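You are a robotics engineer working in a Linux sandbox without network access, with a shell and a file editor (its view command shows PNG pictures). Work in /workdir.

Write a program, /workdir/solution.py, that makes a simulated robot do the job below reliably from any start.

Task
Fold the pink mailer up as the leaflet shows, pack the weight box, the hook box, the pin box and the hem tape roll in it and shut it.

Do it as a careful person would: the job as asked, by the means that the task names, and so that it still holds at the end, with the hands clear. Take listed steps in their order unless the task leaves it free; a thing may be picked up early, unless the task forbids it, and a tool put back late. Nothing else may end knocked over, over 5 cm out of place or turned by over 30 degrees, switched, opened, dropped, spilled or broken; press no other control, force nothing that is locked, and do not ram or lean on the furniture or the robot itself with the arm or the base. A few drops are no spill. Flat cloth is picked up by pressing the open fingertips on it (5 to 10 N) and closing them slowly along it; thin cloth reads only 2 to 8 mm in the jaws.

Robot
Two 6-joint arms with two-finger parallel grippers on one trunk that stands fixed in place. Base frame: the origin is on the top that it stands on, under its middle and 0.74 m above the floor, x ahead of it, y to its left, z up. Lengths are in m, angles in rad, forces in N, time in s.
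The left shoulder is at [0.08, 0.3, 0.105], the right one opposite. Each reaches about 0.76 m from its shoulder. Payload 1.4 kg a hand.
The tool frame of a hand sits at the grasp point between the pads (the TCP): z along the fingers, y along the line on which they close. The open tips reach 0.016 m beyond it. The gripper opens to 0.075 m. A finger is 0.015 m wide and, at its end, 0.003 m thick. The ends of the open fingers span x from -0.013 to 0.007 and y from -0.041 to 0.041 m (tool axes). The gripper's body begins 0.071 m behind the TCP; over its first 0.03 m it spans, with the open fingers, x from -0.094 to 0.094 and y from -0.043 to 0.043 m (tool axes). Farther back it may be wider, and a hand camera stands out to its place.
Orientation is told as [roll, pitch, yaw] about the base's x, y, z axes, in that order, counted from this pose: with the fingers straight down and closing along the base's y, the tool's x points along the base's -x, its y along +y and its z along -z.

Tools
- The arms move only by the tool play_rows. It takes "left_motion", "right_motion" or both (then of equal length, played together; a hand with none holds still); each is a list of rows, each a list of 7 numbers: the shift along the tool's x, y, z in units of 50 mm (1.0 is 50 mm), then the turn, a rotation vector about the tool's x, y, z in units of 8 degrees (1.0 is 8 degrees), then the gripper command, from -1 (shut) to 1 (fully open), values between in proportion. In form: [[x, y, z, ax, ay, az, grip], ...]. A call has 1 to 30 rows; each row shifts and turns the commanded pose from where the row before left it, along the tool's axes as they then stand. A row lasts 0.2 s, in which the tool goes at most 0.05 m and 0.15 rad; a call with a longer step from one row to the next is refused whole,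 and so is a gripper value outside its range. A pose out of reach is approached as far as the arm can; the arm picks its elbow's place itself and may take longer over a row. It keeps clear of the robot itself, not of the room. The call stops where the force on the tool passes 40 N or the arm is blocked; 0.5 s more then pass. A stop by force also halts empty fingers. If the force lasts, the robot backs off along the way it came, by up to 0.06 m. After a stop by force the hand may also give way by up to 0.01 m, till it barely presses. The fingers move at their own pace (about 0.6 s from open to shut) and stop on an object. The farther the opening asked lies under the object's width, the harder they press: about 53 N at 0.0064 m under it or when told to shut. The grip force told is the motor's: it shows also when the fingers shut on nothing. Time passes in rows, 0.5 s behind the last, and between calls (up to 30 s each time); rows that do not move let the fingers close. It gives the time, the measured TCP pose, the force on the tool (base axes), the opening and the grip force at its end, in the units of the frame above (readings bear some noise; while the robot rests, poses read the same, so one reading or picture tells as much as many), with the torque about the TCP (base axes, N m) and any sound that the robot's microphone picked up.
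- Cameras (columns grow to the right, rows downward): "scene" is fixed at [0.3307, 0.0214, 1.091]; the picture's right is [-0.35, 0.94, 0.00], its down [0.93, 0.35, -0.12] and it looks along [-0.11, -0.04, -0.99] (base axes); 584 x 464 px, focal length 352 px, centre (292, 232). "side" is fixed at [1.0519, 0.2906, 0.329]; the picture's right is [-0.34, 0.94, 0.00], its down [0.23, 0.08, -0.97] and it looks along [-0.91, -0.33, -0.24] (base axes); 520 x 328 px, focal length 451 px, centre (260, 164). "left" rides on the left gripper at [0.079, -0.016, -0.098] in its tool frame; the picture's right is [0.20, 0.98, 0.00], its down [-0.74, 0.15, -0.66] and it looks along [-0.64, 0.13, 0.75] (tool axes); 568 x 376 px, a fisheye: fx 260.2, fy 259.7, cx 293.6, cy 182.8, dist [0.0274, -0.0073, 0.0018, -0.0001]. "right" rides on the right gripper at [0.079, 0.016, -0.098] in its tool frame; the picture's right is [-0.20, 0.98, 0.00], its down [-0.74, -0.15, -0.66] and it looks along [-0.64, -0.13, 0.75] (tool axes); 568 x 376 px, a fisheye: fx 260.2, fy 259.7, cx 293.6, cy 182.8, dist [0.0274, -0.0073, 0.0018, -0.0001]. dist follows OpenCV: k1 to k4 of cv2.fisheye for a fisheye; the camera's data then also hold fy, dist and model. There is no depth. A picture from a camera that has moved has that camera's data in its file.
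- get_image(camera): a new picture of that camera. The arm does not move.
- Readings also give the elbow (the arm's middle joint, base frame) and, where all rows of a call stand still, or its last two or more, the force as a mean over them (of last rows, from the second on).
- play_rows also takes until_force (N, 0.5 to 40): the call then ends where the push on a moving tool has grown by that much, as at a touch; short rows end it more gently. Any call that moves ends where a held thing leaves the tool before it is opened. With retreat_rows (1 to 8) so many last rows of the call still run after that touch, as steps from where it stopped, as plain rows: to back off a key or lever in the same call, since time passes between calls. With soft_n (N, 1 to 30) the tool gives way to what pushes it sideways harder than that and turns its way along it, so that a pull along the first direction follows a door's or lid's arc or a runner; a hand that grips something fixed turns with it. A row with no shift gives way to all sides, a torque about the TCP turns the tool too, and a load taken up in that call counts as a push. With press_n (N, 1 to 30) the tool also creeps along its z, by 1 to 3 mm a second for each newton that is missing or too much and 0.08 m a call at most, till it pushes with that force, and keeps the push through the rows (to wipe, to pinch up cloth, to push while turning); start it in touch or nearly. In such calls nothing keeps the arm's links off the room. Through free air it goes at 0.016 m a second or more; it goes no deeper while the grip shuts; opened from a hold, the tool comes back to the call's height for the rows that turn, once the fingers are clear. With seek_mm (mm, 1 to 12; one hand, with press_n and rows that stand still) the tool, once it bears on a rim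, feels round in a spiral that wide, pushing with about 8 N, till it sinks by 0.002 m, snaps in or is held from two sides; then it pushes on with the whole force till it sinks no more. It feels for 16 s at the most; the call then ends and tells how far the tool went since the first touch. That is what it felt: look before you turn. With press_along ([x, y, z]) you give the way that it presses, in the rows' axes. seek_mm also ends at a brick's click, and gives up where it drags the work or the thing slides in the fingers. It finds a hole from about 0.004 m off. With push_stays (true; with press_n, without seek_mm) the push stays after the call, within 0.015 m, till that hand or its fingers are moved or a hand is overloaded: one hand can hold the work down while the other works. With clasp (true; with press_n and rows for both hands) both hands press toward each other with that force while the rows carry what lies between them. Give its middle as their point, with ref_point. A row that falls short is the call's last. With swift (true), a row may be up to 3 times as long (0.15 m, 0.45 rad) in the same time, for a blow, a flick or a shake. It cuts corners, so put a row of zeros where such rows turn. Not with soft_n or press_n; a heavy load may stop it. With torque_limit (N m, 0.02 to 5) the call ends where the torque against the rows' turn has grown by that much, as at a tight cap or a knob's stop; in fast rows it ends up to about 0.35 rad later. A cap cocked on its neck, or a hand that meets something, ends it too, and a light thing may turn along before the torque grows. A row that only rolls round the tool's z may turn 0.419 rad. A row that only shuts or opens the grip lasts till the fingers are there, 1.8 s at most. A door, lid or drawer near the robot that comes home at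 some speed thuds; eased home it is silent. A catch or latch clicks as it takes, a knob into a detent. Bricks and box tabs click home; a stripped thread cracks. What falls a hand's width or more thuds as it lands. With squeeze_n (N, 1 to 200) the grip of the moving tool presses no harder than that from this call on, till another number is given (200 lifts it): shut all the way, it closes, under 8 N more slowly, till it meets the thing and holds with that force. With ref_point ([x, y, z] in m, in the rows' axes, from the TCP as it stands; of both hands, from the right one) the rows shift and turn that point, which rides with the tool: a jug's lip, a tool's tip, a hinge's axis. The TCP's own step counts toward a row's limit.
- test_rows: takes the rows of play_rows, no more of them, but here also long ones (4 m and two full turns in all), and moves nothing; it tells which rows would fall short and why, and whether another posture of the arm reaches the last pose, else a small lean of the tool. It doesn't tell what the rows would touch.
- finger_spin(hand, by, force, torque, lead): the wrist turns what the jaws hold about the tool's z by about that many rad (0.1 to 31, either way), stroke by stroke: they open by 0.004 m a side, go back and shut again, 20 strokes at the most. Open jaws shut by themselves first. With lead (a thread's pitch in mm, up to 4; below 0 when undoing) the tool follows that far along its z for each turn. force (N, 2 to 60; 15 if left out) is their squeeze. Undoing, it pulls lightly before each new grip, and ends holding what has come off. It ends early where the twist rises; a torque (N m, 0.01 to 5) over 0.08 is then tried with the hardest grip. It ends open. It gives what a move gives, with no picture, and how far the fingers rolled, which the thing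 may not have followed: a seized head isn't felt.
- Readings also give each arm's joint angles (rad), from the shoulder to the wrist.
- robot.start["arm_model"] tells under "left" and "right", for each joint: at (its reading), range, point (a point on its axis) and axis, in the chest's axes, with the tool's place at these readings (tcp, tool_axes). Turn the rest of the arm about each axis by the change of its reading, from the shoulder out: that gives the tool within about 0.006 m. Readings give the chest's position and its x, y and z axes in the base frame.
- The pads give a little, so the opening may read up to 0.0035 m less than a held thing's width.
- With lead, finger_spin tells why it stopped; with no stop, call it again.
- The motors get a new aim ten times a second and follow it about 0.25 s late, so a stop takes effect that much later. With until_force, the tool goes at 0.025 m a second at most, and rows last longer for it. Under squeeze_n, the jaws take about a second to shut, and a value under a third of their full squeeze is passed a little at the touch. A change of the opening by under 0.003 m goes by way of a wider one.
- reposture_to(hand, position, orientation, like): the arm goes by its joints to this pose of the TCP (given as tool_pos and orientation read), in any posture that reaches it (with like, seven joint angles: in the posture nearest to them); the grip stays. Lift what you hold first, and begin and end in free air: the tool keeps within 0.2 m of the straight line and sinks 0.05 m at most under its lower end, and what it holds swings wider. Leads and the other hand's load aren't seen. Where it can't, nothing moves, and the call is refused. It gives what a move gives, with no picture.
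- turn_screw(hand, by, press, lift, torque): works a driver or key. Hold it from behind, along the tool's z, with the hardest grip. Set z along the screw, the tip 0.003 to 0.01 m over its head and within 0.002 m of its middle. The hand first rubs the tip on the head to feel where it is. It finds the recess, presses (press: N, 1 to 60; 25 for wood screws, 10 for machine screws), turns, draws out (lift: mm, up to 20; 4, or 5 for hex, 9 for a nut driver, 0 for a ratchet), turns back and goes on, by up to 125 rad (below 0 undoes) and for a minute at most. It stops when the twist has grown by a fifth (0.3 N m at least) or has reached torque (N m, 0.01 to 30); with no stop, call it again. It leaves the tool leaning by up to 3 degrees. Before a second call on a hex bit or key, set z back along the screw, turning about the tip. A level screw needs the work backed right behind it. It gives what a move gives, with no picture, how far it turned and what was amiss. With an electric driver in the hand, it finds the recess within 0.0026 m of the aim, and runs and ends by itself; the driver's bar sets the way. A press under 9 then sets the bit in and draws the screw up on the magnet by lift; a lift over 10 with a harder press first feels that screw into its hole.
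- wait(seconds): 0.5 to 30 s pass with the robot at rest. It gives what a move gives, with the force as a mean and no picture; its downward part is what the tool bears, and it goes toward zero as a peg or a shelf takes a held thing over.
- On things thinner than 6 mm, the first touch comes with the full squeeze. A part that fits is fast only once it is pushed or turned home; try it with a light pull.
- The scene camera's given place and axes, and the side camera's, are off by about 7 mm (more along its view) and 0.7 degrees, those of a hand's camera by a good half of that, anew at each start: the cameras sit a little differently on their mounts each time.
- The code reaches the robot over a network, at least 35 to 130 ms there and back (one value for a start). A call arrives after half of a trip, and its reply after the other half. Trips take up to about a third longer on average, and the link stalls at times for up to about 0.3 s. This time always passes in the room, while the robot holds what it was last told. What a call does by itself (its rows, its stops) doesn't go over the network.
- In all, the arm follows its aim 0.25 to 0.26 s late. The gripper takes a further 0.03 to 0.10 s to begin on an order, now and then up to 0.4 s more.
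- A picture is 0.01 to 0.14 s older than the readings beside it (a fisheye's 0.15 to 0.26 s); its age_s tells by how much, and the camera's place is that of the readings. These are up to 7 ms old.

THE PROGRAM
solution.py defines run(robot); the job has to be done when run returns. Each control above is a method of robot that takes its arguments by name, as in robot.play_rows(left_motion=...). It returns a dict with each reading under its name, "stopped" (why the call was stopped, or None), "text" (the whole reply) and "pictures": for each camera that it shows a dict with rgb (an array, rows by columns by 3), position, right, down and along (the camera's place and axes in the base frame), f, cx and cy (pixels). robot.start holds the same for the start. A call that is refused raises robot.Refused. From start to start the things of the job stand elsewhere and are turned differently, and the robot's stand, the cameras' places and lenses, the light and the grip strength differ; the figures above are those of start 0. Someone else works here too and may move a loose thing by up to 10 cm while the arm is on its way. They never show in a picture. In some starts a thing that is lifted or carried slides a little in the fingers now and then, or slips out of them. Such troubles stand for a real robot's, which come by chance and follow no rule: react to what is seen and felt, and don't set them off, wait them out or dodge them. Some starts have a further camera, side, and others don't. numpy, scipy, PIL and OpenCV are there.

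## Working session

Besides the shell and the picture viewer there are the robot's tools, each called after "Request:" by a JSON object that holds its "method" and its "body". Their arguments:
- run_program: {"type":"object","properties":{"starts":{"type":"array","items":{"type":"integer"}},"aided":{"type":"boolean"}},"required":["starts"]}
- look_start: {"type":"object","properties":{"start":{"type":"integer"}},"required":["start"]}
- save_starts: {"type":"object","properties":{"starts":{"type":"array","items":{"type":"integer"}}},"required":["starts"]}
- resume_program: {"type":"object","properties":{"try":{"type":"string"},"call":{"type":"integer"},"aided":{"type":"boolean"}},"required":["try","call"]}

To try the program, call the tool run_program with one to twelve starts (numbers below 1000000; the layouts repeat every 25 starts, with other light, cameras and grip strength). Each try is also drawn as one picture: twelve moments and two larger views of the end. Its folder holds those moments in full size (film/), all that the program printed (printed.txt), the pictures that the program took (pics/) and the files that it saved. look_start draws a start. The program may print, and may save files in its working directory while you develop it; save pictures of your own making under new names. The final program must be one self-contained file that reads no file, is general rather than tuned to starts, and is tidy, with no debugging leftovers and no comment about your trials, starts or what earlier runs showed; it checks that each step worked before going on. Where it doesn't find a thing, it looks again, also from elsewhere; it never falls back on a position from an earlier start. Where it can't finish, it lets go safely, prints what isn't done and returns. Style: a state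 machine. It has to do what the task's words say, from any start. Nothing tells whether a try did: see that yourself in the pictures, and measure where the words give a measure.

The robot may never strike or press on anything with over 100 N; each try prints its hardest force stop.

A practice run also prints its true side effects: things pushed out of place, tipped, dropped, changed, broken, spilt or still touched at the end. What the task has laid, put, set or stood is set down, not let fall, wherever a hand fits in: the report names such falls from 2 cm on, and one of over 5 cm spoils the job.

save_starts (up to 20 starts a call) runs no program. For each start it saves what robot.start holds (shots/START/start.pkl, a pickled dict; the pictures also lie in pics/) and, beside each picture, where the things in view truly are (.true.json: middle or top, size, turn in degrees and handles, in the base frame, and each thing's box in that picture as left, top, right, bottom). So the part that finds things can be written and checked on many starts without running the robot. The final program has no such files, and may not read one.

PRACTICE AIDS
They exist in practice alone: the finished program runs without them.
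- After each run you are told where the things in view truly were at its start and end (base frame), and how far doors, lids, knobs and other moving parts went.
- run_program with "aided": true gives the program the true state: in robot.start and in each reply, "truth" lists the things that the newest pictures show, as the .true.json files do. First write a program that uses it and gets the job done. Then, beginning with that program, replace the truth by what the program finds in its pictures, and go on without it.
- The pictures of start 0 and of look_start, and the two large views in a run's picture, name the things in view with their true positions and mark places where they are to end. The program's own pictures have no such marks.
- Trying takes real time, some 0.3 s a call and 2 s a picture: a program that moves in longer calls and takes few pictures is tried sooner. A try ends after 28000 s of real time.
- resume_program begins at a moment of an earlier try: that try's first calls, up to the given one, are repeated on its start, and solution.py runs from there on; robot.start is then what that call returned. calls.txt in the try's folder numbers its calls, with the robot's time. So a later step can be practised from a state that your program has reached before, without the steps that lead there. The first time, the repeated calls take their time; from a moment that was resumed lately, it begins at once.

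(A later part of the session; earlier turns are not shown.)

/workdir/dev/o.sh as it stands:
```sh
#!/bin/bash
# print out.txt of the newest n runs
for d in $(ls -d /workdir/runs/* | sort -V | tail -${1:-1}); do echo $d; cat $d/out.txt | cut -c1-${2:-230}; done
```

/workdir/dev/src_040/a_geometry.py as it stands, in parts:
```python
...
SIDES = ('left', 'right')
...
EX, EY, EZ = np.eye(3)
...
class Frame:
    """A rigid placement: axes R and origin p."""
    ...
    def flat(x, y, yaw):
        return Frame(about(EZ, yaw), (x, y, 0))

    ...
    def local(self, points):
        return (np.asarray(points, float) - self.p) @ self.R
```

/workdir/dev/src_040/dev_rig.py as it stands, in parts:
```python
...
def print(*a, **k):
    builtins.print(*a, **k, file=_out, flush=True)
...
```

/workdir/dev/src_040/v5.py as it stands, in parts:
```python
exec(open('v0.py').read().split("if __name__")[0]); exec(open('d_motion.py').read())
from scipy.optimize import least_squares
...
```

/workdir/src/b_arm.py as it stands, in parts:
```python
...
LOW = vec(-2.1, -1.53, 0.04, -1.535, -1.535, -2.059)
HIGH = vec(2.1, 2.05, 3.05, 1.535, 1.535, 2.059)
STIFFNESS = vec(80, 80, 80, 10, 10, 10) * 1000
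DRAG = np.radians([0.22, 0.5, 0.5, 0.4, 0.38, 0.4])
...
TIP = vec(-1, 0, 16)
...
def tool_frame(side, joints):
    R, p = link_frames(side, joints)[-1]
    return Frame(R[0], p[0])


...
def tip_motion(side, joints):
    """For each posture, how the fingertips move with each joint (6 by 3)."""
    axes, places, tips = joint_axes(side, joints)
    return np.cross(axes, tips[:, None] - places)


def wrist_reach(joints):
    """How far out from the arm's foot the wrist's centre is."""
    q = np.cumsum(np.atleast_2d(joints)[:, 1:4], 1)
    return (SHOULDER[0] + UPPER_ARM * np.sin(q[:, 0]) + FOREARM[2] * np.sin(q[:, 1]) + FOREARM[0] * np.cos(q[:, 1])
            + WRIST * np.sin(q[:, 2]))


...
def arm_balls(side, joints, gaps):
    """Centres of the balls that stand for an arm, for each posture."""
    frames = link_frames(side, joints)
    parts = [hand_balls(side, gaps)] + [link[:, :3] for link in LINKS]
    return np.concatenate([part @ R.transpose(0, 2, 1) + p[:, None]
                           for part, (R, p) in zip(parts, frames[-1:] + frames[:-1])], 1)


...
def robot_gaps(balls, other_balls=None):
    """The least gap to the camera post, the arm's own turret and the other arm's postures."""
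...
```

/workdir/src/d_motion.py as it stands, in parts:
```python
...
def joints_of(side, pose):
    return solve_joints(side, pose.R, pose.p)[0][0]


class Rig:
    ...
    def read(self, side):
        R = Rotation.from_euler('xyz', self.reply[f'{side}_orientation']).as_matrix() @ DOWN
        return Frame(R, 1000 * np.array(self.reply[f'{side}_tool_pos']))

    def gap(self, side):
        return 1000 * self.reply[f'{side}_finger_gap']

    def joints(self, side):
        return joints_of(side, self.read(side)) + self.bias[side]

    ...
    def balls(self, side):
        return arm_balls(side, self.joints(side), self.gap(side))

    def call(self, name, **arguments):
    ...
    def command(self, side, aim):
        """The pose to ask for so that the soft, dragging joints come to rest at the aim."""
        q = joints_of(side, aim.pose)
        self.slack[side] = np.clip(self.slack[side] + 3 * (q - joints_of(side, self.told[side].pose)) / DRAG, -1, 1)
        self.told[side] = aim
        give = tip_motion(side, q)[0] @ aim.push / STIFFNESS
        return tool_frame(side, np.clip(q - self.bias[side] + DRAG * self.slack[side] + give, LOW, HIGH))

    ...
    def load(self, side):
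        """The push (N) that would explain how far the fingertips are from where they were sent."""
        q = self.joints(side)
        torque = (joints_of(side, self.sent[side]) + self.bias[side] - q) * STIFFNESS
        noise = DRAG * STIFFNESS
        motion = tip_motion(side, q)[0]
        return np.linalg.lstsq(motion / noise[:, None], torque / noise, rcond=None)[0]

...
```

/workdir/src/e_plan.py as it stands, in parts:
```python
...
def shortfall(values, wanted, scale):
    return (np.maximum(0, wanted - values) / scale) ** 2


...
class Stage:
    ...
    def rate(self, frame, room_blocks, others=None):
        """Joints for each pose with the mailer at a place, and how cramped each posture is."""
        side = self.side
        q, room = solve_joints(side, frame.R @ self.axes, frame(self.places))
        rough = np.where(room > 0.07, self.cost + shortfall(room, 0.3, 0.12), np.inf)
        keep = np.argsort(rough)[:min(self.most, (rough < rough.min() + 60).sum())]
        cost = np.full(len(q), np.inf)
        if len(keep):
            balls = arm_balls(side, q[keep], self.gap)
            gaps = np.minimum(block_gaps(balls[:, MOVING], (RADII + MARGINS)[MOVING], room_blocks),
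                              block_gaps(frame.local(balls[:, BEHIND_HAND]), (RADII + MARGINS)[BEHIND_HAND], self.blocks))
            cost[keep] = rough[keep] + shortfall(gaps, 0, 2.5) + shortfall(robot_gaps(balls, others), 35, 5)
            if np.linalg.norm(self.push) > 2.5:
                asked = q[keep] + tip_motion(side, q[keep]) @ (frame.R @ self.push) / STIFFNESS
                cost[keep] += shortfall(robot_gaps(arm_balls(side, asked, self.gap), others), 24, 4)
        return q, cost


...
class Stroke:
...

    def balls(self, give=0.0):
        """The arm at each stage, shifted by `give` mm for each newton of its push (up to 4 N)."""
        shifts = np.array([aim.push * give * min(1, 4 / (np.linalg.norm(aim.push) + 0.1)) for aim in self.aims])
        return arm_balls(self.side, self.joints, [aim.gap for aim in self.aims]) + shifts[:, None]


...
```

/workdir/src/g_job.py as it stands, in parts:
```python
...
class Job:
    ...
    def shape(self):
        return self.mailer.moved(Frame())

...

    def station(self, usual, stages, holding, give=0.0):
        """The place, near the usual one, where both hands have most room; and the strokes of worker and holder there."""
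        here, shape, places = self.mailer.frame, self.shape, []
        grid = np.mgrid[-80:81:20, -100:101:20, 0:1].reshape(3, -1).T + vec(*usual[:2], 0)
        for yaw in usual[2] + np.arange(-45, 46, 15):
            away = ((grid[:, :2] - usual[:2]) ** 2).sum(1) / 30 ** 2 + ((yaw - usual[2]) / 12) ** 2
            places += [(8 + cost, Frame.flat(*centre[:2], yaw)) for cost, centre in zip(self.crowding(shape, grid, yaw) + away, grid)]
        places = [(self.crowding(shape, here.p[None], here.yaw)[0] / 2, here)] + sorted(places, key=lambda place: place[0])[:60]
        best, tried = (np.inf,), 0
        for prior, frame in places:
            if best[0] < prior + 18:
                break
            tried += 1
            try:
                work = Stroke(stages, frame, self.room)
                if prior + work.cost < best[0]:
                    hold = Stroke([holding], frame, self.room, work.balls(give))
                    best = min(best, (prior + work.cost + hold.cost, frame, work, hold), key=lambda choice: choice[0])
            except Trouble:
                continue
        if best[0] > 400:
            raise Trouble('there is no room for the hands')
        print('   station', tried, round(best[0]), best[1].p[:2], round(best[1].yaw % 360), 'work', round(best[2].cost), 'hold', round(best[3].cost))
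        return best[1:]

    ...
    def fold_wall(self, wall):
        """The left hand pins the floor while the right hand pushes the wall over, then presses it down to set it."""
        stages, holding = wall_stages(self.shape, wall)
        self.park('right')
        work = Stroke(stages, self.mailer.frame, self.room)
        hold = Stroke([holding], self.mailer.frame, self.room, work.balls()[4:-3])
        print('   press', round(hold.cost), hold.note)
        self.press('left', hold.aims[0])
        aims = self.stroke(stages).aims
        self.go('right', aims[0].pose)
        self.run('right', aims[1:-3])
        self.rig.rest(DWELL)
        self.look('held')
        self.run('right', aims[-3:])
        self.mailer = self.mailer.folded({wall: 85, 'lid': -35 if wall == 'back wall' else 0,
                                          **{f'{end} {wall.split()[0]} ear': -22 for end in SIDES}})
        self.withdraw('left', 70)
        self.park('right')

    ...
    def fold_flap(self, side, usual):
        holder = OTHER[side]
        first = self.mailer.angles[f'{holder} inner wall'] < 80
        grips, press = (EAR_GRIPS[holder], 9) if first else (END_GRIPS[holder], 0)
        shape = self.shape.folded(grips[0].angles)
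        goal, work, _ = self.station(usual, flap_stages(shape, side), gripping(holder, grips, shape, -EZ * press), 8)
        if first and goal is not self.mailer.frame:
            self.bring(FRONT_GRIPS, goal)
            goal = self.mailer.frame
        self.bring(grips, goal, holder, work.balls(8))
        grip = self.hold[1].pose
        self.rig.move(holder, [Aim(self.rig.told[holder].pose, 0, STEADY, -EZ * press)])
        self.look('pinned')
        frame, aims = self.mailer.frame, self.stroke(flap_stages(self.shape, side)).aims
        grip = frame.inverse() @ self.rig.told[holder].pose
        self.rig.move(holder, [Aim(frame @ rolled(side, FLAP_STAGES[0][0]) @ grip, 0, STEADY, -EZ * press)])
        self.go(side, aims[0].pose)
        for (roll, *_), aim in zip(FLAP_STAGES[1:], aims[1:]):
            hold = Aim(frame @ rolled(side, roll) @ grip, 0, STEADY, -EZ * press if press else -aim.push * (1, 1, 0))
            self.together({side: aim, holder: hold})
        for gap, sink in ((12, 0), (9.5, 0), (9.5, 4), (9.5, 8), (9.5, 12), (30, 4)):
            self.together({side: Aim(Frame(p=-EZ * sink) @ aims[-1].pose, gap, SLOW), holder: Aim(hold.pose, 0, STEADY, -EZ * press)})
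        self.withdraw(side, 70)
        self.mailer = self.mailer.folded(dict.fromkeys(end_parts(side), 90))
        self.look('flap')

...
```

```bash
cd /workdir/src; cat dev_rig.py dev_job.py x4.py fake.py mk.sh o.sh t.py lg.py; ls ../; ls ../runs 2>/dev/null | tail -3
```

```text
import pickle, builtins, time
_out = open('out.txt', 'w')
def print(*a, **k):
    builtins.print(*a, **k, file=_out, flush=True)
np.set_printoptions(precision=1, suppress=True, linewidth=200)
LOG = []; STATE = None
SHORT = {n: ''.join(w[0] for w in n.split()) if n != 'lid' else 'lid' for n in CREASES}
class Spy:
    """Wraps the robot: logs every call and keeps the newest truth."""
    def __init__(self, robot):
        self.robot, self.start, self.Refused = robot, robot.start, robot.Refused
        self.job = None; self.n = 0; self.angles = dict.fromkeys(CREASES, 0.0); self.things = {}; self.fresh = set(); self.last = robot.start
        
        if STATE: self.angles.update(STATE['angles']); self.things.update(STATE['things']); self.n=STATE['n']
        self.take(robot.start); LOG.append(dict(n=0, name='start', r=robot.start))
    def take(self, r):
        self.fresh = set()
        for t in r.get('truth') or []:
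            self.things[t['name']] = t
            if t['name'].startswith('pink') and 'now' in t: self.angles[t['name'][12:]] = t['now']; self.fresh.add(t['name'][12:])
    def __getattr__(self, name):
        def call(**kw):
            r = getattr(self.robot, name)(**kw); self.n += 1; self.take(r)
            if 'left_tool_pos' in r: self.last = r
            LOG.append(dict(n=self.n, name=name, kw=kw, r=r, last=self.last, angles=dict(self.angles), fresh=set(self.fresh), state=self.state()))
            odd = [k + ': ' + str(r[k])[:150] for k in r if not (k.startswith(('left_', 'right_', 'chest')) or 'joints allow' in k or k in ('text', 't', 'truth', 'pictures', 'stopped', 'stops so far', 'arm_model', 'taken'))]
            if r.get('stopped') or odd: print('   !', self.n, r.get('stopped'), odd)
            return r
        return call
    def state(self):
        if not self.job: return None
        g=self.job.rig; f=lambda F:(F.R.tolist(),F.p.tolist())
        return dict(sent={s:f(g.sent[s]) for s in SIDES},told={s:(f(a.pose),float(a.gap),a.push.tolist()) for s,a in g.told.items()},slack={s:g.slack[s].tolist() for s in SIDES},
            angles={k:float(v) for k,v in self.angles.items()},things={k:v for k,v in self.things.items() if k in ('pink mailer','notions order tray') or k.endswith((' box','roll'))},hold=self.job.hold and (self.job.hold[0],all_grips().index(self.job.hold[1])))
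    def mailer(self):
        t = self.things['pink mailer']
        return Mailer(Frame.flat(t['centre'][0] * 1e3, t['centre'][1] * 1e3, t['yaw']), self.angles)
    def tell(self, tag=''):
        t = self.things.get('pink mailer')
        if t: print(f'  [{self.n} t={self.last["t"]:.0f}] {tag}', [round(v * 1e3) for v in t['centre']], t['yaw'], 'tilt', t['tilt'], ' '.join(f'{SHORT[k]}={v:.0f}' for k, v in self.angles.items() if abs(v) > 1.5 and k in self.fresh))
BIASES={(402,228):([-3.1,.3,1.8,.1,-1.7,2.],[-1,.3,.8,-1.3,-1.4,1.1]),(529,265):([-1.4,.65,1.05,.35,-.85,1.45],[-.45,-1.7,3.2,-3.7,1.6,-1.9]),
  (121,525):([.1,1,-.8,.7,1.6,-1.2],[-1,.1,0,-.8,-1.1,-.9])}
BIAS={s:np.zeros(6) for s in SIDES}
def aided_job(spy):
    t=spy.things['notions order tray']; key=tuple(round(v*1e3) for v in t['centre'][:2]); rig=Rig(spy)
    if key in BIASES: BIAS.update(right=np.radians(BIASES[key][0]),left=np.radians(BIASES[key][1]))
    rig.bias=BIAS
    for s in SIDES: rig.take_over(s,rig.told[s].gap)
    if STATE and STATE.get('sent'):
        for s in SIDES:
            rig.sent[s]=Frame(*STATE['sent'][s]); p,g,push=STATE['told'][s]; rig.told[s]=Aim(Frame(*p),g,push=push); rig.slack[s]=np.array(STATE['slack'][s])
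    tray=(Frame.flat(*key,t['yaw']),vec(-103,-80,0),vec(103,80,26))
    edge=Frame.flat(318,90,90) if key[1]>500 else Frame.flat(225,-225,45) if key!=(324,191) else Frame.flat(260,-260,45)
    return rig,edge,tray
def run(robot):
    spy = Spy(robot)
    try:
        main(spy)
    finally:
        pickle.dump(LOG, open('log.pkl', 'wb'))
def all_grips(): return FRONT_GRIPS+STEEP_GRIPS+sum(EAR_GRIPS.values(),[])+sum(END_GRIPS.values(),[])
def dev_job(spy):
    rig,edge,tray=aided_job(spy); job=Job(rig,edge,tray,spy.mailer())
    def look(tag='',guess=None):
        if job.fake: job.mailer=guess or job.mailer
        else: spy.tell(tag); job.mailer=spy.mailer()
    def run(side,aims):
        for k,a in enumerate(aims):
            rig.move(side,[a])
            if not job.fake: spy.tell(f'{k} err {job.mailer.frame.R.T@(rig.pose(side)(TIP)-a.pose(TIP))} load {job.mailer.frame.R.T@rig.load(side)} |{np.linalg.norm(a.push):.1f}|')
    def together(aims):
        rig.play(rig.paired_rows(aims)); side=next(iter(aims)); a=aims[side]; R=job.mailer.frame.R.T
        job.fake or spy.tell(f'err {R@(rig.pose(side)(TIP)-a.pose(TIP))} load {R@rig.load(side)} ff {R@a.push} gap {a.gap:.0f}/{rig.gap(side):.1f}')
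    job.together=together
    if STATE and STATE.get('hold'): job.hold=(STATE['hold'][0],all_grips()[STATE['hold'][1]])
    spy.job=job; job.slow=run; job.look=look; job.fake=isinstance(spy.robot,globals().get('Fake',int))
    if job.fake: spy.robot.job=job
    return job
def main(spy):
    job=dev_job(spy); job.look()
    if job.fake:
        h=job.edge.local(job.mailer.frame.p); job.mailer.frame.p=job.edge(vec(max(h[0],job.edge.local(BASE['right'])[0]+207),80,0))
    job.drag_to_edge()
    job.fold_wall('front wall'); job.look('front')
    job.raise_back_wall(); job.look('back')
    job.fold_ear('right front ear',vec(240,-55,275))
    job.fold_ear('right back ear',vec(230,-55,270))
    job.fold_ear('left front ear',vec(250,-75,270))
    job.fold_ear('left back ear',vec(250,-75,270))
    job.fold_flap('left',vec(250,-85,270))
    job.fold_flap('right',vec(230,10,285))
"""Kinematic stand-in for the robot, to dry-run solution.py offline."""
import pickle,sys,numpy as np
exec(open('/workdir/solution.py').read())
import sys; _out=sys.stdout
class Fake:
    class Refused(Exception): pass
    def __init__(self,start):
        self.start=start; self.r=dict(start); rig=Rig(self); self.T={s:rig.read(s) for s in SIDES}; self.r['stopped']=None
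    def put(self,s,T,gap):
        q,room=solve_joints(s,T.R,T.p); q=q[0]; m=MIRROR[s]
        if room[0]<0: print('   FAKE: out of reach',s,np.round(q,2).tolist())
        self.T[s]=T; self.r[s+'_tool_pos']=list(T.p/1e3); self.r[s+'_orientation']=list(Rotation.from_matrix(T.R@DOWN).as_euler('xyz'))
        self.r[s+'_joint angles']=[m*q[0],q[1],0,q[2],q[3],m*q[4]+np.pi/2,m*q[5]]; self.r[s+'_finger_gap']=gap/1e3
    def play_rows(self,left_motion=None,right_motion=None,**kw):
        n=len(left_motion or right_motion); worst=1e9; low=1e9
        for k in range(n):
            for s,m in (('left',left_motion),('right',right_motion)):
                if m:
                    r=np.array(m[k]); assert np.linalg.norm(r[:3])<=1 and np.linalg.norm(r[3:6])*np.radians(8)<=.15
                    self.put(s,self.T[s]@Frame(turn(r[3:6]*np.radians(8)),r[:3]*50),(r[6]+1)*37.5)
            rig=Rig.__new__(Rig); rig.reply=self.r; rig.bias=BIAS; b={s:rig.balls(s) for s in SIDES}
            worst=min(worst,robot_gaps(b['left'],b['right'])[0],robot_gaps(b['right'])[0])
            low=min(low,*[block_gaps(b[s][:,FINGER_COUNT:HAND_COUNT],RADII[FINGER_COUNT:HAND_COUNT],self.job.room)[0] for s in SIDES])
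        if worst<14 or low<6: print('   FAKE: robot gap %.0f, table gap %.0f'%(worst,low))
        self.r['t']+=n*.2+.6; self.r=dict(self.r); return self.r
    def wait(self,seconds): self.r['t']+=seconds; return self.r
    def get_image(self,camera): return dict(pictures={camera:self.start['pictures'][camera]},truth=self.r.get('truth'))
def load_start(arg):
    import json,glob
    if ':' in arg:
        d,n=arg.split(':'); L=pickle.load(open(glob.glob(f'/workdir/runs/{d}*/log.pkl')[0],'rb')); e=[e for e in L if e['n']==int(n)][0]
        return {**L[0]['r'],**e['last'],'pictures':L[0]['r']['pictures']}
    s=pickle.load(open(f'/workdir/shots/{arg}/start.pkl','rb')); s['truth']=sum([json.load(open(f))['things'] for f in glob.glob(f'/workdir/shots/{arg}/pics/*.true.json')],[]); return s
if __name__=='__main__':
    for a in sys.argv[1:]:
        f=Fake(load_start(a)); t=time.time()
        try: main(Spy(f))
        except Trouble as e: print('TROUBLE',e,[x.name for x in __import__('traceback').extract_tb(e.__traceback__)][2:])
        print(a,'robot time',round(f.r['t']),'cpu',round(time.time()-t,1))
#!/bin/bash
# mk.sh xN.py [RUN CALL]
cd /workdir/src; cat [a-z]_*.py dev_rig.py dev_job.py $1 > ../solution.py
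[ -n "$2" ] && python3 - $2 $3 >> ../solution.py <<'EOP'
import sys,pickle,glob
L=pickle.load(open(glob.glob(f'../runs/{sys.argv[1]}*/log.pkl')[0],'rb')); e=[e for e in L if e['n']==int(sys.argv[2])][0]
st=e.get('state') or dict(angles=e['angles'],things={t['name']:t for t in L[0]['r']['truth'] if t['name']=='notions order tray'})
print('STATE =',repr({**st,'n':e['n']}))
EOP
python3 -m py_compile ../solution.py
#!/bin/bash
# print out.txt of the newest n runs, compactly
for d in $(ls -d /workdir/runs/* | sort -V | tail -${1:-1}); do echo $d; cat $d/out.txt | sed -E 's/ +/ /g; s/\[ /[/g; s/ \]/]/g; s/ t=[0-9]+\]/]/; s/ tilt 0//; s/([0-9])\.[0-9]?([] ])/\1\2/g' | cut -c1-${2:-230}; done
import sys
sys.argv=sys.argv[:1]+[];exec(open('fake.py').read().split("if __name__")[0])
import glob
L=pickle.load(open(glob.glob('/workdir/runs/041*/log.pkl')[0],'rb'))
e0=[e for e in L if e['n']==14][0]; e=[e for e in L if e['n']==15][0]
print({k:len(v) for k,v in e['kw'].items()}, {k:len(v) for k,v in e0['kw'].items()})
f=Fake(load_start('041:14')); job=dev_job(Spy(f)); rig=job.rig
# commanded poses: integrate all rows from the start
T={s:Rig(Fake(load_start('0'))).read(s) for s in SIDES}
for x in L[1:]:
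    if x['name']!='play_rows': continue
    for s in SIDES:
        for k,r in enumerate(x['kw'].get(s+'_motion',[])):
            r=np.array(r); T[s]=T[s]@Frame(turn(r[3:6]*np.radians(8)),r[:3]*50)
            if x['n']==15 and k>18:
                a=arm_balls('right',joints_of('right',T['right']),0)[0]
                out=[]
                for b in (arm_balls('left',joints_of('left',T['left']),0)[0],arm_balls('left',joints_of('left',rig.read('left')),0)[0]):
                    D=np.linalg.norm(a[:,None]-b,axis=-1)-RADII[:,None]-RADII; i,j=np.unravel_index(D.argmin(),D.shape)
                    out+= [round(D.min()),i,j,T['right'].local(a[i]).round(),T['left'].local(b[j]).round()]
                print(k+1,*out)
print(FINGER_COUNT,HAND_COUNT)
"""lg.py RUN first last : print logged calls"""
import sys,pickle,glob,numpy as np
for f in ('a_geometry','b_arm','c_mailer'): exec(open(f+'.py').read())
np.set_printoptions(precision=1,suppress=True,linewidth=200)
L=pickle.load(open(glob.glob(f'../runs/{sys.argv[1]}*/log.pkl')[0],'rb'))
for e in L:
    if int(sys.argv[2])<=e['n']<=int(sys.argv[3]) and 'kw' in e:
        r=e['last']; m=[t for t in e['r'].get('truth',[]) if t['name']=='pink mailer']
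        print(e['n'],e['name'],{k:len(v) if isinstance(v,list) else v for k,v in e['kw'].items()},*[f"{s[0]} {np.array(r[s+'_tool_pos'])*1e3} F{np.array(r[s+'_wrist_force'])} g{r[s+'_finger_gap']*1e3:.1f}" for s in SIDES],m and (m[0]['centre'],m[0]['yaw']))
__pycache__
dev
pics
runs
shots
solution.py
src
start0
039_start0
040_start0
041_start0
```

```bash
cd /workdir/src; ./mk.sh x4.py 041 14; OMP_NUM_THREADS=1 python3 t.py 2>&1 | tail -20; ./o.sh 1
```

```text
{'right_motion': 30} {'right_motion': 9}
20 48 1 68 [-1.  2. 13.] [-31. -30. -83.] 50 0 57 [-6.  2. 13.] [-39. -32. -92.]
21 42 0 68 [-6.  2. 13.] [-31. -30. -83.] 44 0 57 [-6.  2. 13.] [-39. -32. -92.]
22 36 0 68 [-6.  2. 13.] [-31. -30. -83.] 39 1 54 [-0.  2. 13.] [-27. -30. -77.]
23 35 0 68 [-6.  2. 13.] [-31. -30. -83.] 36 0 54 [-6.  2. 13.] [-27. -30. -77.]
24 34 73 102 [ -7.  30. -83.] [ -35.  -44. -166.] 33 0 50 [-6.  2. 13.] [-26. -30. -64.]
25 22 73 102 [ -7.  30. -83.] [ -35.  -44. -166.] 32 1 51 [-1.  2. 13.] [-13. -30. -64.]
26 8 73 102 [ -7.  30. -83.] [ -35.  -44. -166.] 21 25 62 [-69.  13. -56.] [ -84.  -44. -119.]
27 9 70 102 [-31.  30. -83.] [ -35.  -44. -166.] 19 64 62 [-81.  30. -83.] [ -84.  -44. -119.]
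28 10 70 102 [-31.  30. -83.] [ -35.  -44. -166.] 14 64 62 [-81.  30. -83.] [ -84.  -44. -119.]
29 14 70 102 [-31.  30. -83.] [ -35.  -44. -166.] 13 64 62 [-81.  30. -83.] [ -84.  -44. -119.]
30 19 70 102 [-31.  30. -83.] [ -35.  -44. -166.] 12 64 62 [-81.  30. -83.] [ -84.  -44. -119.]
62 83
/workdir/runs/041_start0
 [0] [92, -106, 2] 45 
 stroke left 1 0 0 24>-165 c21 | 24>-135 c19
 [4] dragging [119, -119, 2] 45 
 [5] dragging [144, -129, 2] 45 
 [6] dragging [169, -139, 2] 44 
 [7] dragging [190, -146, 2] 43 
 [9] dragged [189, -145, 2] 44 
 press 0 0 12>-15 c-147
 stroke right 5 0 0 0 0 0 0 0 0 0 0 0 0 0 0 36>111 c-149 | 48>116 c-149 | 36>111 c-149 | 24>104 c-149
 ! 15 None ['right hand out of reach, approached as far as the arm can: row 26 (row 26: the arm would meet the other arm; short by 0.008 m and 0.07 rad)']
```

```bash
cd /workdir/src; python3 - <<'E'
import re
s=open('e_plan.py').read()
s=s.replace("""                asked = q[keep] + tip_motion(side, q[keep]) @ (frame.R @ self.push) / STIFFNESS
                cost[keep] += shortfall(robot_gaps(arm_balls(side, asked, self.gap), others), 24, 4)
""","""                asked = straining(side, q[keep], frame.R @ self.push)
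                cost[keep] += shortfall(robot_gaps(arm_balls(side, asked, self.gap), others), 30, 4)
""")
s=s.replace('''    def balls(self, give=0.0):
        """The arm at each stage, shifted by `give` mm for each newton of its push (up to 4 N)."""
        shifts = np.array([aim.push * give * min(1, 4 / (np.linalg.norm(aim.push) + 0.1)) for aim in self.aims])
        return arm_balls(self.side, self.joints, [aim.gap for aim in self.aims]) + shifts[:, None]
''','''    def balls(self, part=slice(None)):
        """The arm at each stage, and where it is sent in order to push."""
        postures = []
        for q, aim in list(zip(self.joints, self.aims))[part]:
            postures.append(arm_balls(self.side, q, aim.gap))
            if np.linalg.norm(aim.push) > 2.5:
                postures.append(arm_balls(self.side, straining(self.side, q, aim.push), aim.gap))
        return np.vstack(postures)
''')
open('e_plan.py','w').write(s)
s=open('b_arm.py').read()
s=s.replace('''def wrist_reach(joints):''','''def straining(side, joints, push):
    """The joints to ask for so that the soft arm, held at these, pushes with a force."""
    return joints + np.reshape(tip_motion(side, joints) @ push / STIFFNESS, np.shape(joints))


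def wrist_reach(joints):''')
open('b_arm.py','w').write(s)
s=open('d_motion.py').read()
s=s.replace('''        give = tip_motion(side, q)[0] @ aim.push / STIFFNESS
        return tool_frame(side, np.clip(q - self.bias[side] + DRAG * self.slack[side] + give, LOW, HIGH))''','''        return tool_frame(side, np.clip(straining(side, q, aim.push) - self.bias[side] + DRAG * self.slack[side], LOW, HIGH))''')
s=s.replace('''        return arm_balls(side, self.joints(side), self.gap(side))
''','''        """The arm where it is and where it has been sent."""
        return arm_balls(side, [self.joints(side), joints_of(side, self.sent[side])], [self.gap(side)] * 2)
''')
open('d_motion.py','w').write(s)
s=open('g_job.py').read()
s=s.replace("work.balls()[4:-3]","work.balls(slice(4, -3))").replace("work.balls(give)","work.balls()").replace("work.balls(8)","work.balls()").replace(", holding, give=0.0)",", holding)").replace("-EZ * press), 8)","-EZ * press))")
open('g_job.py','w').write(s)
s=open('fake.py').read()
s=s.replace("b={s:rig.balls(s) for s in SIDES}","b={s:arm_balls(s,rig.joints(s),rig.gap(s)) for s in SIDES}")
open('fake.py','w').write(s)
E
./mk.sh x4.py; OMP_NUM_THREADS=1 python3 fake.py 0 2>&1 | cut -c1-220
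```

```text
   press 2 2 24>-105 c18
   stroke right 5 0 0 0 0 0 0 0 0 0 0 0 0 0 0 36>112 c-148 | 48>117 c-148 | 36>112 c-148 | 24>105 c-148
   station 61 48 [195. -35.] 230 work 17 hold 21
   way 5
   legs 7.0 [('left', '19>-142 c-3', [-50.0, -57.0, 35.0], 14)]
   FAKE: robot gap 7, table gap 71
   FAKE: robot gap 7, table gap 71
   gap 0.0
   press 44 44 24>-100 c12
   stroke right 17 0 0 0 1 1 0 0 0 0 0 0 0 1 0 0 0 48>85 c144 | 60>80 c150 | 60>94 c170 | 60>94 c-176 | 60>109 c-156 | 48>122 c-152 | 36>117 c-153
   station 2 25 [240. -55.] 275 work 17 hold 0
   way 2
   legs 0.0 [('left', '30>6 c177', [-50.0, -67.0, 36.0], 5)]
   gap 0.0
   stroke right 37 12 8 6 2 0 1 0 0 0 0 0 60>140 c-103 | 48>130 c-96 | 60>109 c-128 | 60>94 c-126 | 48>94 c-118
   station 10 28 [230. -55.] 285 work 18 hold 0
   way 0
   legs 0.0 [('left', '30>6 c177', [-50.0, -67.0, 36.0], 2)]
   stroke right 18 2 4 1 0 1 0 0 0 1 0 0 48>122 c58 | 36>104 c90 | 36>82 c95
   station 1 18 [230. -55.] 285 work 18 hold 0
   legs 0.0 [('right', '16>165 c1', [50.0, -67.0, 36.0], 1)]
   gap 0.0
   stroke left 18 1 3 1 1 0 0 0 0 0 0 0 36>-52 c-21 | 36>-52 c2 | 36>-52 c24 | 36>-75 c40 | 48>-75 c57 | 48>-75 c87 | 48>-75 c122
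   station 6 27 [230. -55.] 285 work 27 hold 0
   legs 0.0 [('right', '16>165 c1', [50.0, -67.0, 36.0], 1)]
   stroke left 27 1 5 2 3 2 0 0 0 0 0 0 60>-75 c178 | 48>-75 c-169 | 48>-57 c-163 | 48>-57 c148 | 48>-57 c114
   station 11 27 [230. -85.] 255 work 17 hold 0
   way 1
   legs 0.0 [('right', '16>165 c1', [50.0, -67.0, 36.0], 3)]
   legs 0.0 [('right', '25>90 c-90', [95.0, 24.0, 26.0], 1)]
   gap 0.0
   stroke left 17 0 0 0 0 0 0 0 1 1 0 0 0 55>-105 c165 | 57>-105 c165 | 31>-105 c165 | 13>-105 c165 | 1>-105 c165 | 2>-105 c165
   station 2 24 [230.  10.] 285 work 16 hold 0
   way 7
   legs 0.0 [('left', '0>0 c-90', [-94.0, -25.0, 32.0], 4)]
   gap 0.0
   stroke right 16 0 0 0 0 0 0 0 0 1 0 0 0 56>86 c-177 | 55>104 c-165 | 57>104 c-165 | 31>104 c-165 | 13>104 c-165 | 1>104 c-165 | 2>104 c-165
0 robot time 266 cpu 17.4
```

Request:
{"method": "run_program", "body": {"starts": [0], "aided": true}}

```text
start 0: the program crashed; ended at 315 s after 105 calls; force stops 0; side effects: none; picture: runs/042_start0/film.png
truly, at the start (base frame, m): pink mailer middle [0.092, -0.106, 0.002], turned 45.0 degrees; weight box middle [0.339, 0.238, 0.014], turned -42.0 degrees; pink mailer inside top [0.089, -0.103, 0.003], turned 45.0 degrees; hook box middle [0.41, 0.164, 0.015], turned -49.0 degrees; pin box middle [0.395, 0.292, 0.014], turned -44.0 degrees; hem tape roll middle [0.466, 0.219, 0.015], turned -46.0 degrees; notions order tray middle [0.402, 0.228, 0.005], turned -46.0 degrees; bobbin cover middle [0.481, 0.403, 0.018], turned 45.0 degrees; thread guide post middle [0.431, 0.445, 0.027], turned 45.0 degrees; bobbin case middle [0.544, 0.332, 0.007], turned 45.0 degrees; pin rack middle [0.484, 0.442, 0.009], turned 45.0 degrees; spool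 felt middle [0.528, 0.45, 0.015], turned 45.0 degrees; spool pin middle [0.481, 0.495, 0.051], turned 45.0 degrees; wound bobbin middle [0.594, 0.382, 0.006], turned 45.0 degrees; hem guide middle [0.629, 0.31, 0.008], turned 45.0 degrees; pink mailer right front ear middle [0.247, -0.086, 0.002], turned to -0.0 degrees (shut 90.0, open 0.0)
truly, at the end (base frame, m): pink mailer middle [0.804, -0.336, -0.64], turned 175.0 degrees; weight box middle [0.339, 0.238, 0.014], turned -42.0 degrees; pink mailer inside top [0.805, -0.332, -0.64], turned 175.0 degrees; hook box middle [0.41, 0.164, 0.015], turned -49.0 degrees; pin box middle [0.395, 0.292, 0.014], turned -44.0 degrees; hem tape roll middle [0.466, 0.219, 0.015], turned -46.0 degrees; notions order tray middle [0.402, 0.228, 0.005], turned -46.0 degrees; bobbin case middle [0.544, 0.332, 0.007], turned 45.0 degrees; bobbin cover middle [0.481, 0.403, 0.018], turned 45.0 degrees; thread guide post middle [0.431, 0.445, 0.027], turned 45.0 degrees
truly, parts that move: pink mailer right front ear turns from 90 (shut) to 0 (open) degrees: -0 at the start, -75.2 to 0.1 on the way, -47.2 at the end; pink mailer right outer wall turns from 90 (shut) to 0 (open) degrees: 0 at the start, 0 to 9.5 on the way, 3.3 at the end; pink mailer front wall turns from 90 (shut) to 0 (open) degrees: 0 at the start, 0 to 153.9 on the way, 88.4 at the end; pink mailer right wall top turns from 90 (shut) to 0 (open) degrees: 0 at the start, 0 to 0 on the way, 0 at the end; pink mailer back wall turns from 90 (shut) to 0 (open) degrees: -0 at the start, -0.1 to 156.4 on the way, 85 at the end; pink mailer right back ear turns from 90 (shut) to 0 (open) degrees: 0 at the start, -62.8 to 150.8 on the way, 84 at the end; pink mailer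 right inner wall turns from 90 (shut) to 0 (open) degrees: 0 at the start, 0 to 0 on the way, 0 at the end; pink mailer left outer wall turns from 90 (shut) to 0 (open) degrees: 0 at the start, -0.1 to 89.1 on the way, 67.1 at the end
Traceback (most recent call last):
  File "solution.py", line 1158, in run
    main(spy)
    ~~~~^^^^^
  File "solution.py", line 1191, in main
    job.fold_flap('right',vec(230,10,285))
    ~~~~~~~~~~~~~^^^^^^^^^^^^^^^^^^^^^^^^^
  File "solution.py", line 1081, in fold_flap
    frame, aims = self.mailer.frame, self.stroke(flap_stages(self.shape, side)).aims
                                     ~~~~~~~~~~~^^^^^^^^^^^^^^^^^^^^^^^^^^^^^^^
  File "solution.py", line 879, in stroke
    stroke = Stroke(stages, self.mailer.frame, self.room, self.rig.balls(OTHER[stages[0].side]))
  File "solution.py", line 669, in __init__
    self.chain, self.cost = cheapest_chain(states, costs, vec(3, 3, 3, 3, 3, 2.2))
                            ~~~~~~~~~~~~~~^^^^^^^^^^^^^^^^^^^^^^^^^^^^^^^^^^^^^^^^
  File "solution.py", line 603, in cheapest_chain
    raise Trouble('a place is out of reach')
<run_path>.Trouble: a place is out of reach
```

```bash
cd /workdir/src; ./o.sh 1 | tail -75
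```

```text
 [4] dragging [121, -119, 2] 45 
 [5] dragging [144, -129, 2] 45 
 [6] dragging [166, -138, 2] 44 
 [7] dragging [193, -146, 2] 43 
 [9] dragged [190, -145, 2] 43 
 press 1 1 24>-16 c-146
 stroke right 6 0 0 0 0 1 0 0 0 0 0 0 0 0 0 36>110 c-170 | 48>115 c-167 | 36>110 c-150 | 24>102 c-150
 [17] held [190, -145, 2] 43 fw=154 lfe=-55 rfe=-55
 [20] front [190, -145, 2] 43 fw=91 rfe=-28
 station 61 55 [175 -35] 245 work 18 hold 24
 way 6
 legs 60 [('left', '32>-160 c-6', [-50.0, -57.0, 35], 11), ('right', '32>-160 c-6', [-50.0, -57.0, 35], 5)]
 gap 2.3
 [26] carried [210, -56, 2] -173 fw=101 lfe=-28 rfe=-28
 [27] let go [210, -56, 2] -173 fw=91 lfe=-28 rfe=-28
 gap 2.3
 [32] carried [172, -33, 2] -116 fw=102 lfe=-28 rfe=-49
 [33] let go [171, -32, 2] -116 fw=91 lfe=-28 rfe=-49
 press 25 25 24>-86 c49
 stroke right 18 0 0 0 1 2 0 0 0 0 0 0 0 1 0 0 0 60>79 c142 | 60>94 c143 | 60>94 c164 | 60>108 c-175 | 60>123 c-142 | 48>136 c-138 | 36>131 c-139
 [40] held [170, -31, 2] -115 fw=91 bw=156 lid=-74 lbe=-63 rfe=-49 rbe=-63
 [43] back [170, -31, 2] -115 fw=91 bw=84 lid=-37 lfe=-28 rfe=-49 rbe=-33
 station 16 25 [260 -55] 290 work 15 hold 0
 way 5
 legs 0 [('left', '30>6 c177', [-50.0, -67.0, 36], 5)]
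 gap 2.3
 [47] carried [261, -54, 2] -70 fw=86 bw=81 lfe=-28 lbe=-32 rfe=-49
 stroke right 16 7 2 0 0 0 0 0 0 0 0 0 0 48>74 c132 | 48>74 c107 | 36>87 c100 | 36>110 c95
 [51] ear [261, -54, 2] -70 fw=86 bw=81 lfe=-28 rfe=-50 rbe=-32
 station 28 29 [261 -54] 290 work 29 hold 0
 legs 0 [('left', '30>6 c177', [-50.0, -67.0, 36], 1)]
 stroke right 29 10 4 5 4 1 0 0 0 0 1 0 0 60>80 c170 | 60>80 c-177 | 60>80 c-160 | 60>80 c-133
 [57] ear [261, -54, 2] -70 tilt 1 fw=87 bw=77 lfe=-28 rfe=-50 rbe=84
 station 2 20 [250 -75] 270 work 12 hold 0
 way 1
 legs 0 [('left', '30>6 c177', [-50.0, -67.0, 36], 3), ('right', '16>165 c1', [50.0, -67.0, 36], 1)]
 [59] carried [252, -74, 2] -90 tilt 1 fw=85 bw=77 lfe=-28 lbe=-24 rbe=84
 [60] let go [252, -74, 2] -90 fw=85 bw=77 lfe=-28 lbe=-24 rbe=84
 gap 2.6
 stroke left 12 1 2 1 0 0 1 0 0 0 0 0 48>-72 c43 | 48>-72 c67 | 48>-72 c99 | 48>-72 c133 | 48>-90 c137
 [68] ear [251, -74, 2] -90 fw=86 lfe=80 lbe=-23 rfe=-49 rbe=84
 station 1 25 [251 -74] 270 work 25 hold 0
 legs 0 [('right', '16>165 c1', [50.0, -67.0, 36], 1)]
 stroke left 25 10 4 5 2 0 0 0 0 0 0 0 60>-60 c-169 | 60>-60 c169
 [72] ear [251, -75, 2] -90 fw=86 bw=82 lfe=80 lbe=-33 rfe=-49 rbe=84
 station 1 25 [251 -75] 270 work 25 hold 0
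 legs 0 [('right', '25>90 c-90', [95.0, 24.0, 26], 1)]
 [73] let go [251, -75, 2] -90 fw=86 bw=82 lid=-39 lfe=80 lbe=-33 rfe=-49 rbe=84
 gap 2.0
 [78] pinned [256, -66, 4] -94 tilt 1 fw=86 bw=92 lid=-39 rfe=-49 rbe=86
 stroke left 20 0 0 0 0 0 0 0 0 1 0 0 0 55>-94 c176 | 57>-94 c176 | 31>-94 c176 | 13>-94 c176 | 1>-94 c176 | 2>-94 c176
 [81] err [-0 -2 0] load [0 0 -0] ff [0 0 0] gap 0/0 [256, -68, 19] -93 tilt 10 fw=89 bw=92 rfe=-49 rbe=86 row=10
 [82] err [-2 -0 0] load [3 0 -1] ff [0 0 0] gap 0/0 [256, -68, 19] -93 tilt 10 bw=92 rfe=-49 rbe=86 row=10
 [83] err [-1 -1 -0] load [2 -0 -0] ff [0 -0 0] gap 0/0 [256, -67, 15] -94 tilt 8 bw=92 low=10 lwt=5 liw=5 rfe=-49 rbe=86 row=6
 [84] err [-1 0 1] load [3 -0 -1] ff [0 0 0] gap 0/0 [256, -66, 4] -93 tilt 2 bw=92 low=35 lwt=9 liw=8 rfe=-49 rbe=86
 [85] err [-1 -0 1] load [3 0 -2] ff [1 0 -0] gap 20/19 [256, -66, 4] -93 tilt 2 bw=92 lfe=85 low=64 lwt=7 liw=6 rfe=-49 rbe=86
 [86] err [-1 -0 2] load [5 0 -4] ff [1 -0 -1] gap 58/57 [255, -67, 4] -93 tilt 1 bw=92 lfe=88 lbe=-49 low=78 lwt=8 liw=6 rfe=-49 rbe=87
 [87] err [-1 -2 4] load [7 0 -4] ff [1 0 -1] gap 61/61 [255, -68, 3] -93 tilt 1 bw=92 lfe=89 lbe=-70 low=89 lwt=21 liw=12 rbe=88
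 [88] err [-0 -0 2] load [3 -0 -4] ff [1 -0 -1] gap 59/58 [245, -78, 2] -85 bw=92 lfe=89 lbe=-67 low=88 lwt=68 liw=11 rbe=96
 [89] err [-0 4 13] load [4 -1 -12] ff [1 -0 -1] gap 45/45 [250, -77, 2] -88 bw=92 lfe=88 lbe=-56 low=82 lwt=82 liw=17 llw=36 rbe=93
 [90] err [7 4 18] load [2 -1 -11] ff [2 -0 -1] gap 29/33 [250, -77, 2] -88 bw=91 lfe=88 lbe=-58 low=83 lwt=79 liw=30 llw=64 rbe=93
 [91] err [13 5 21] load [3 -0 -8] ff [3 -0 -0] gap 16/33 [250, -77, 2] -88 bw=91 lfe=88 lbe=-58 low=83 lwt=80 liw=30 rfe=-49 rbe=93
 [92] err [11 7 20] load [0 -0 -8] ff [0 0 0] gap 12/33 [250, -77, 2] -88 bw=91 lfe=88 lbe=-58 low=83 lwt=80 liw=30 rfe=-49 rbe=93
 [93] err [11 6 20] load [0 -0 -8] ff [0 0 0] gap 10/33 [250, -77, 2] -88 bw=91 lfe=88 lbe=-58 low=83 lwt=80 liw=30 rfe=-49 rbe=93
 [94] err [11 7 24] load [1 -1 -11] ff [0 0 0] gap 10/33 [250, -77, 2] -88 bw=91 lfe=88 lbe=-58 low=83 lwt=80 liw=30 rfe=-49 rbe=93
 [95] err [11 6 27] load [1 -1 -14] ff [0 0 0] gap 10/33 [250, -77, 2] -88 bw=91 lfe=88 lbe=-58 low=83 lwt=80 liw=30 rfe=-49 rbe=93
 [96] err [11 6 31] load [2 -1 -16] ff [0 0 0] gap 10/33 [250, -77, 2] -88 bw=91 lfe=88 lbe=-58 low=83 lwt=80 liw=30 rfe=-49 rbe=93
 [97] err [11 6 24] load [0 -1 -8] ff [0 0 0] gap 30/33 [250, -77, 2] -88 bw=91 lfe=88 lbe=-58 low=83 lwt=80 liw=30 rfe=-49 rbe=93
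 [98] flap [244, -51, 21] -82 tilt 9 bw=92 lfe=89 lbe=-53 low=80 lwt=74 liw=22 rfe=-46 rbe=97 row=7
 station 61 67 [244 -51] 278 work 19 hold 49
 legs 97 [('left', '25>90 c-90', [-95.0, 24.0, 26], 1)]
 [99] let go [255, -62, 24] -78 tilt 9 fw=88 lfe=88 lbe=-39 low=72 lwt=76 liw=21 llw=61 rfe=-47 rbe=84 row=3
 ! 101 None ['heard: thud']
 gap 0.0
 [105] pinned [804, -336, -640] 175 tilt 162 
```

View /workdir/runs/042_start0/film.png

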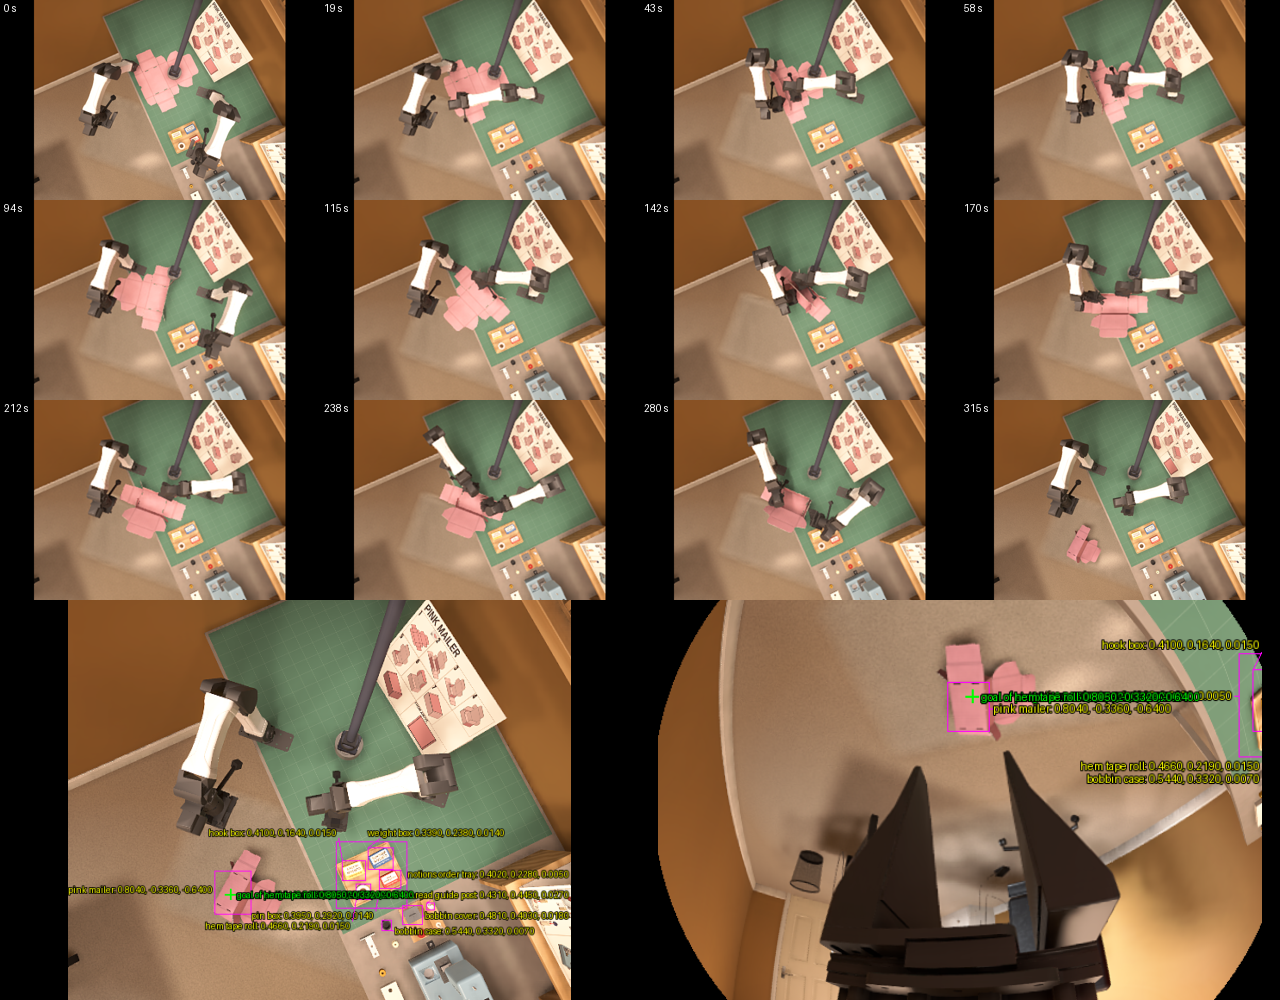

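```bash
cd /workdir/src; cat > ang.py <<'E'
"""ang.py RUN a b: angles and tips (mailer frame) per call"""
import sys,pickle,glob,numpy as np
for f in ('a_geometry','b_arm','c_mailer'): exec(open(f+'.py').read())
np.set_printoptions(precision=0,suppress=True,linewidth=200)
L=pickle.load(open(glob.glob(f'../runs/{sys.argv[1]}*/log.pkl')[0],'rb'))
SH=lambda n: ''.join(w[0] for w in n.split()) if n!='lid' else 'lid'
for e in L:
    if int(sys.argv[2])<=e['n']<=int(sys.argv[3]) and 'kw' in e:
        st=e['state']; m=st['things']['pink mailer']; F=Frame.flat(m['centre'][0]*1e3,m['centre'][1]*1e3,m['yaw'])
        print(e['n'],{k[0]:len(v) if isinstance(v,list) else v for k,v in e['kw'].items()},F.p[:2],round(F.yaw),*[f"{s[0]}{F.local(Frame(*st['told'][s][0])(TIP))}" for s in SIDES],' '.join(f"{SH(k)}={e['angles'][k]:.0f}" for k in e['fresh'] if abs(e['angles'][k])>2))
E
mv ang.py an_g.py 2>/dev/null; mv an_g.py ang.py; python3 ang.py 042 27 33;  python3 ang.py 042 47 51; python3 ang.py 042 68 72
```

```text
27 {'l': 7} [210. -56.] -173 l[-20. -49.  78.] r[-93. 257. 134.] lfe=-28 fw=91 rfe=-28
28 {'l': 12} [210. -56.] -173 l[-166. -338.  134.] r[-93. 257. 134.] 
29 {'r': 12} [210. -56.] -173 l[-166. -338.  134.] r[-26. -55.  77.] lfe=-28 fw=91 rfe=-28
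30 {'r': 4} [210. -56.] -173 l[-166. -338.  134.] r[-50. -63.  36.] lfe=-28 fw=91 rfe=-28
31 {'r': 6} [209. -47.] -173 l[-166. -329.  134.] r[-50. -47.  35.] lfe=-28 fw=103 rfe=-28
32 {'r': 14} [172. -33.] -116 l[-370.   -1.  134.] r[-49. -54.  35.] lfe=-28 fw=102 rfe=-49
33 {'r': 7} [171. -32.] -116 l[-370.    1.  134.] r[-23. -43.  78.] lfe=-28 fw=91 rfe=-49
47 {'l': 10} [261. -54.] -70 l[-49. -68.  36.] r[256. -16. 134.] lbe=-32 lfe=-28 fw=86 bw=81 rfe=-49
48 {'r': 21} [261. -54.] -70 l[-49. -68.  36.] r[ 109. -112.   23.] lbe=-32 lfe=-28 fw=86 bw=81 rfe=-75
49 {'r': 22} [261. -54.] -70 l[-49. -68.  36.] r[ 63. -36.  36.] lfe=-28 fw=86 bw=81 rbe=-32 rfe=-50
50 {'s': 2} [261. -54.] -70 l[-49. -68.  36.] r[ 63. -36.  36.] lfe=-28 fw=86 bw=81 rbe=-32 rfe=-50
51 {'r': 7} [261. -54.] -70 l[-49. -68.  36.] r[ 92. -25.  84.] lfe=-28 fw=86 bw=81 rbe=-32 rfe=-50
68 {'l': 7} [251. -74.] -90 l[-92. -24.  84.] r[ 50. -66.  36.] lbe=-23 rfe=-49 lfe=80 fw=86 rbe=84
69 {'l': 13} [251. -75.] -90 l[-129.  104.   18.] r[ 49. -66.  36.] lbe=-50 rfe=-49 fw=88 rbe=84
70 {'l': 20} [251. -75.] -90 l[-64.  41.  40.] r[ 49. -66.  36.] lbe=-33 rfe=-49 lfe=80 fw=86 bw=82 rbe=84
71 {'s': 2} [251. -75.] -90 l[-64.  41.  40.] r[ 49. -66.  36.] lbe=-33 rfe=-49 lfe=80 fw=86 bw=82 rbe=84
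72 {'l': 7} [251. -75.] -90 l[-93.  38.  90.] r[ 49. -66.  36.] lbe=-33 rfe=-49 lfe=80 fw=86 bw=82 rbe=84
```

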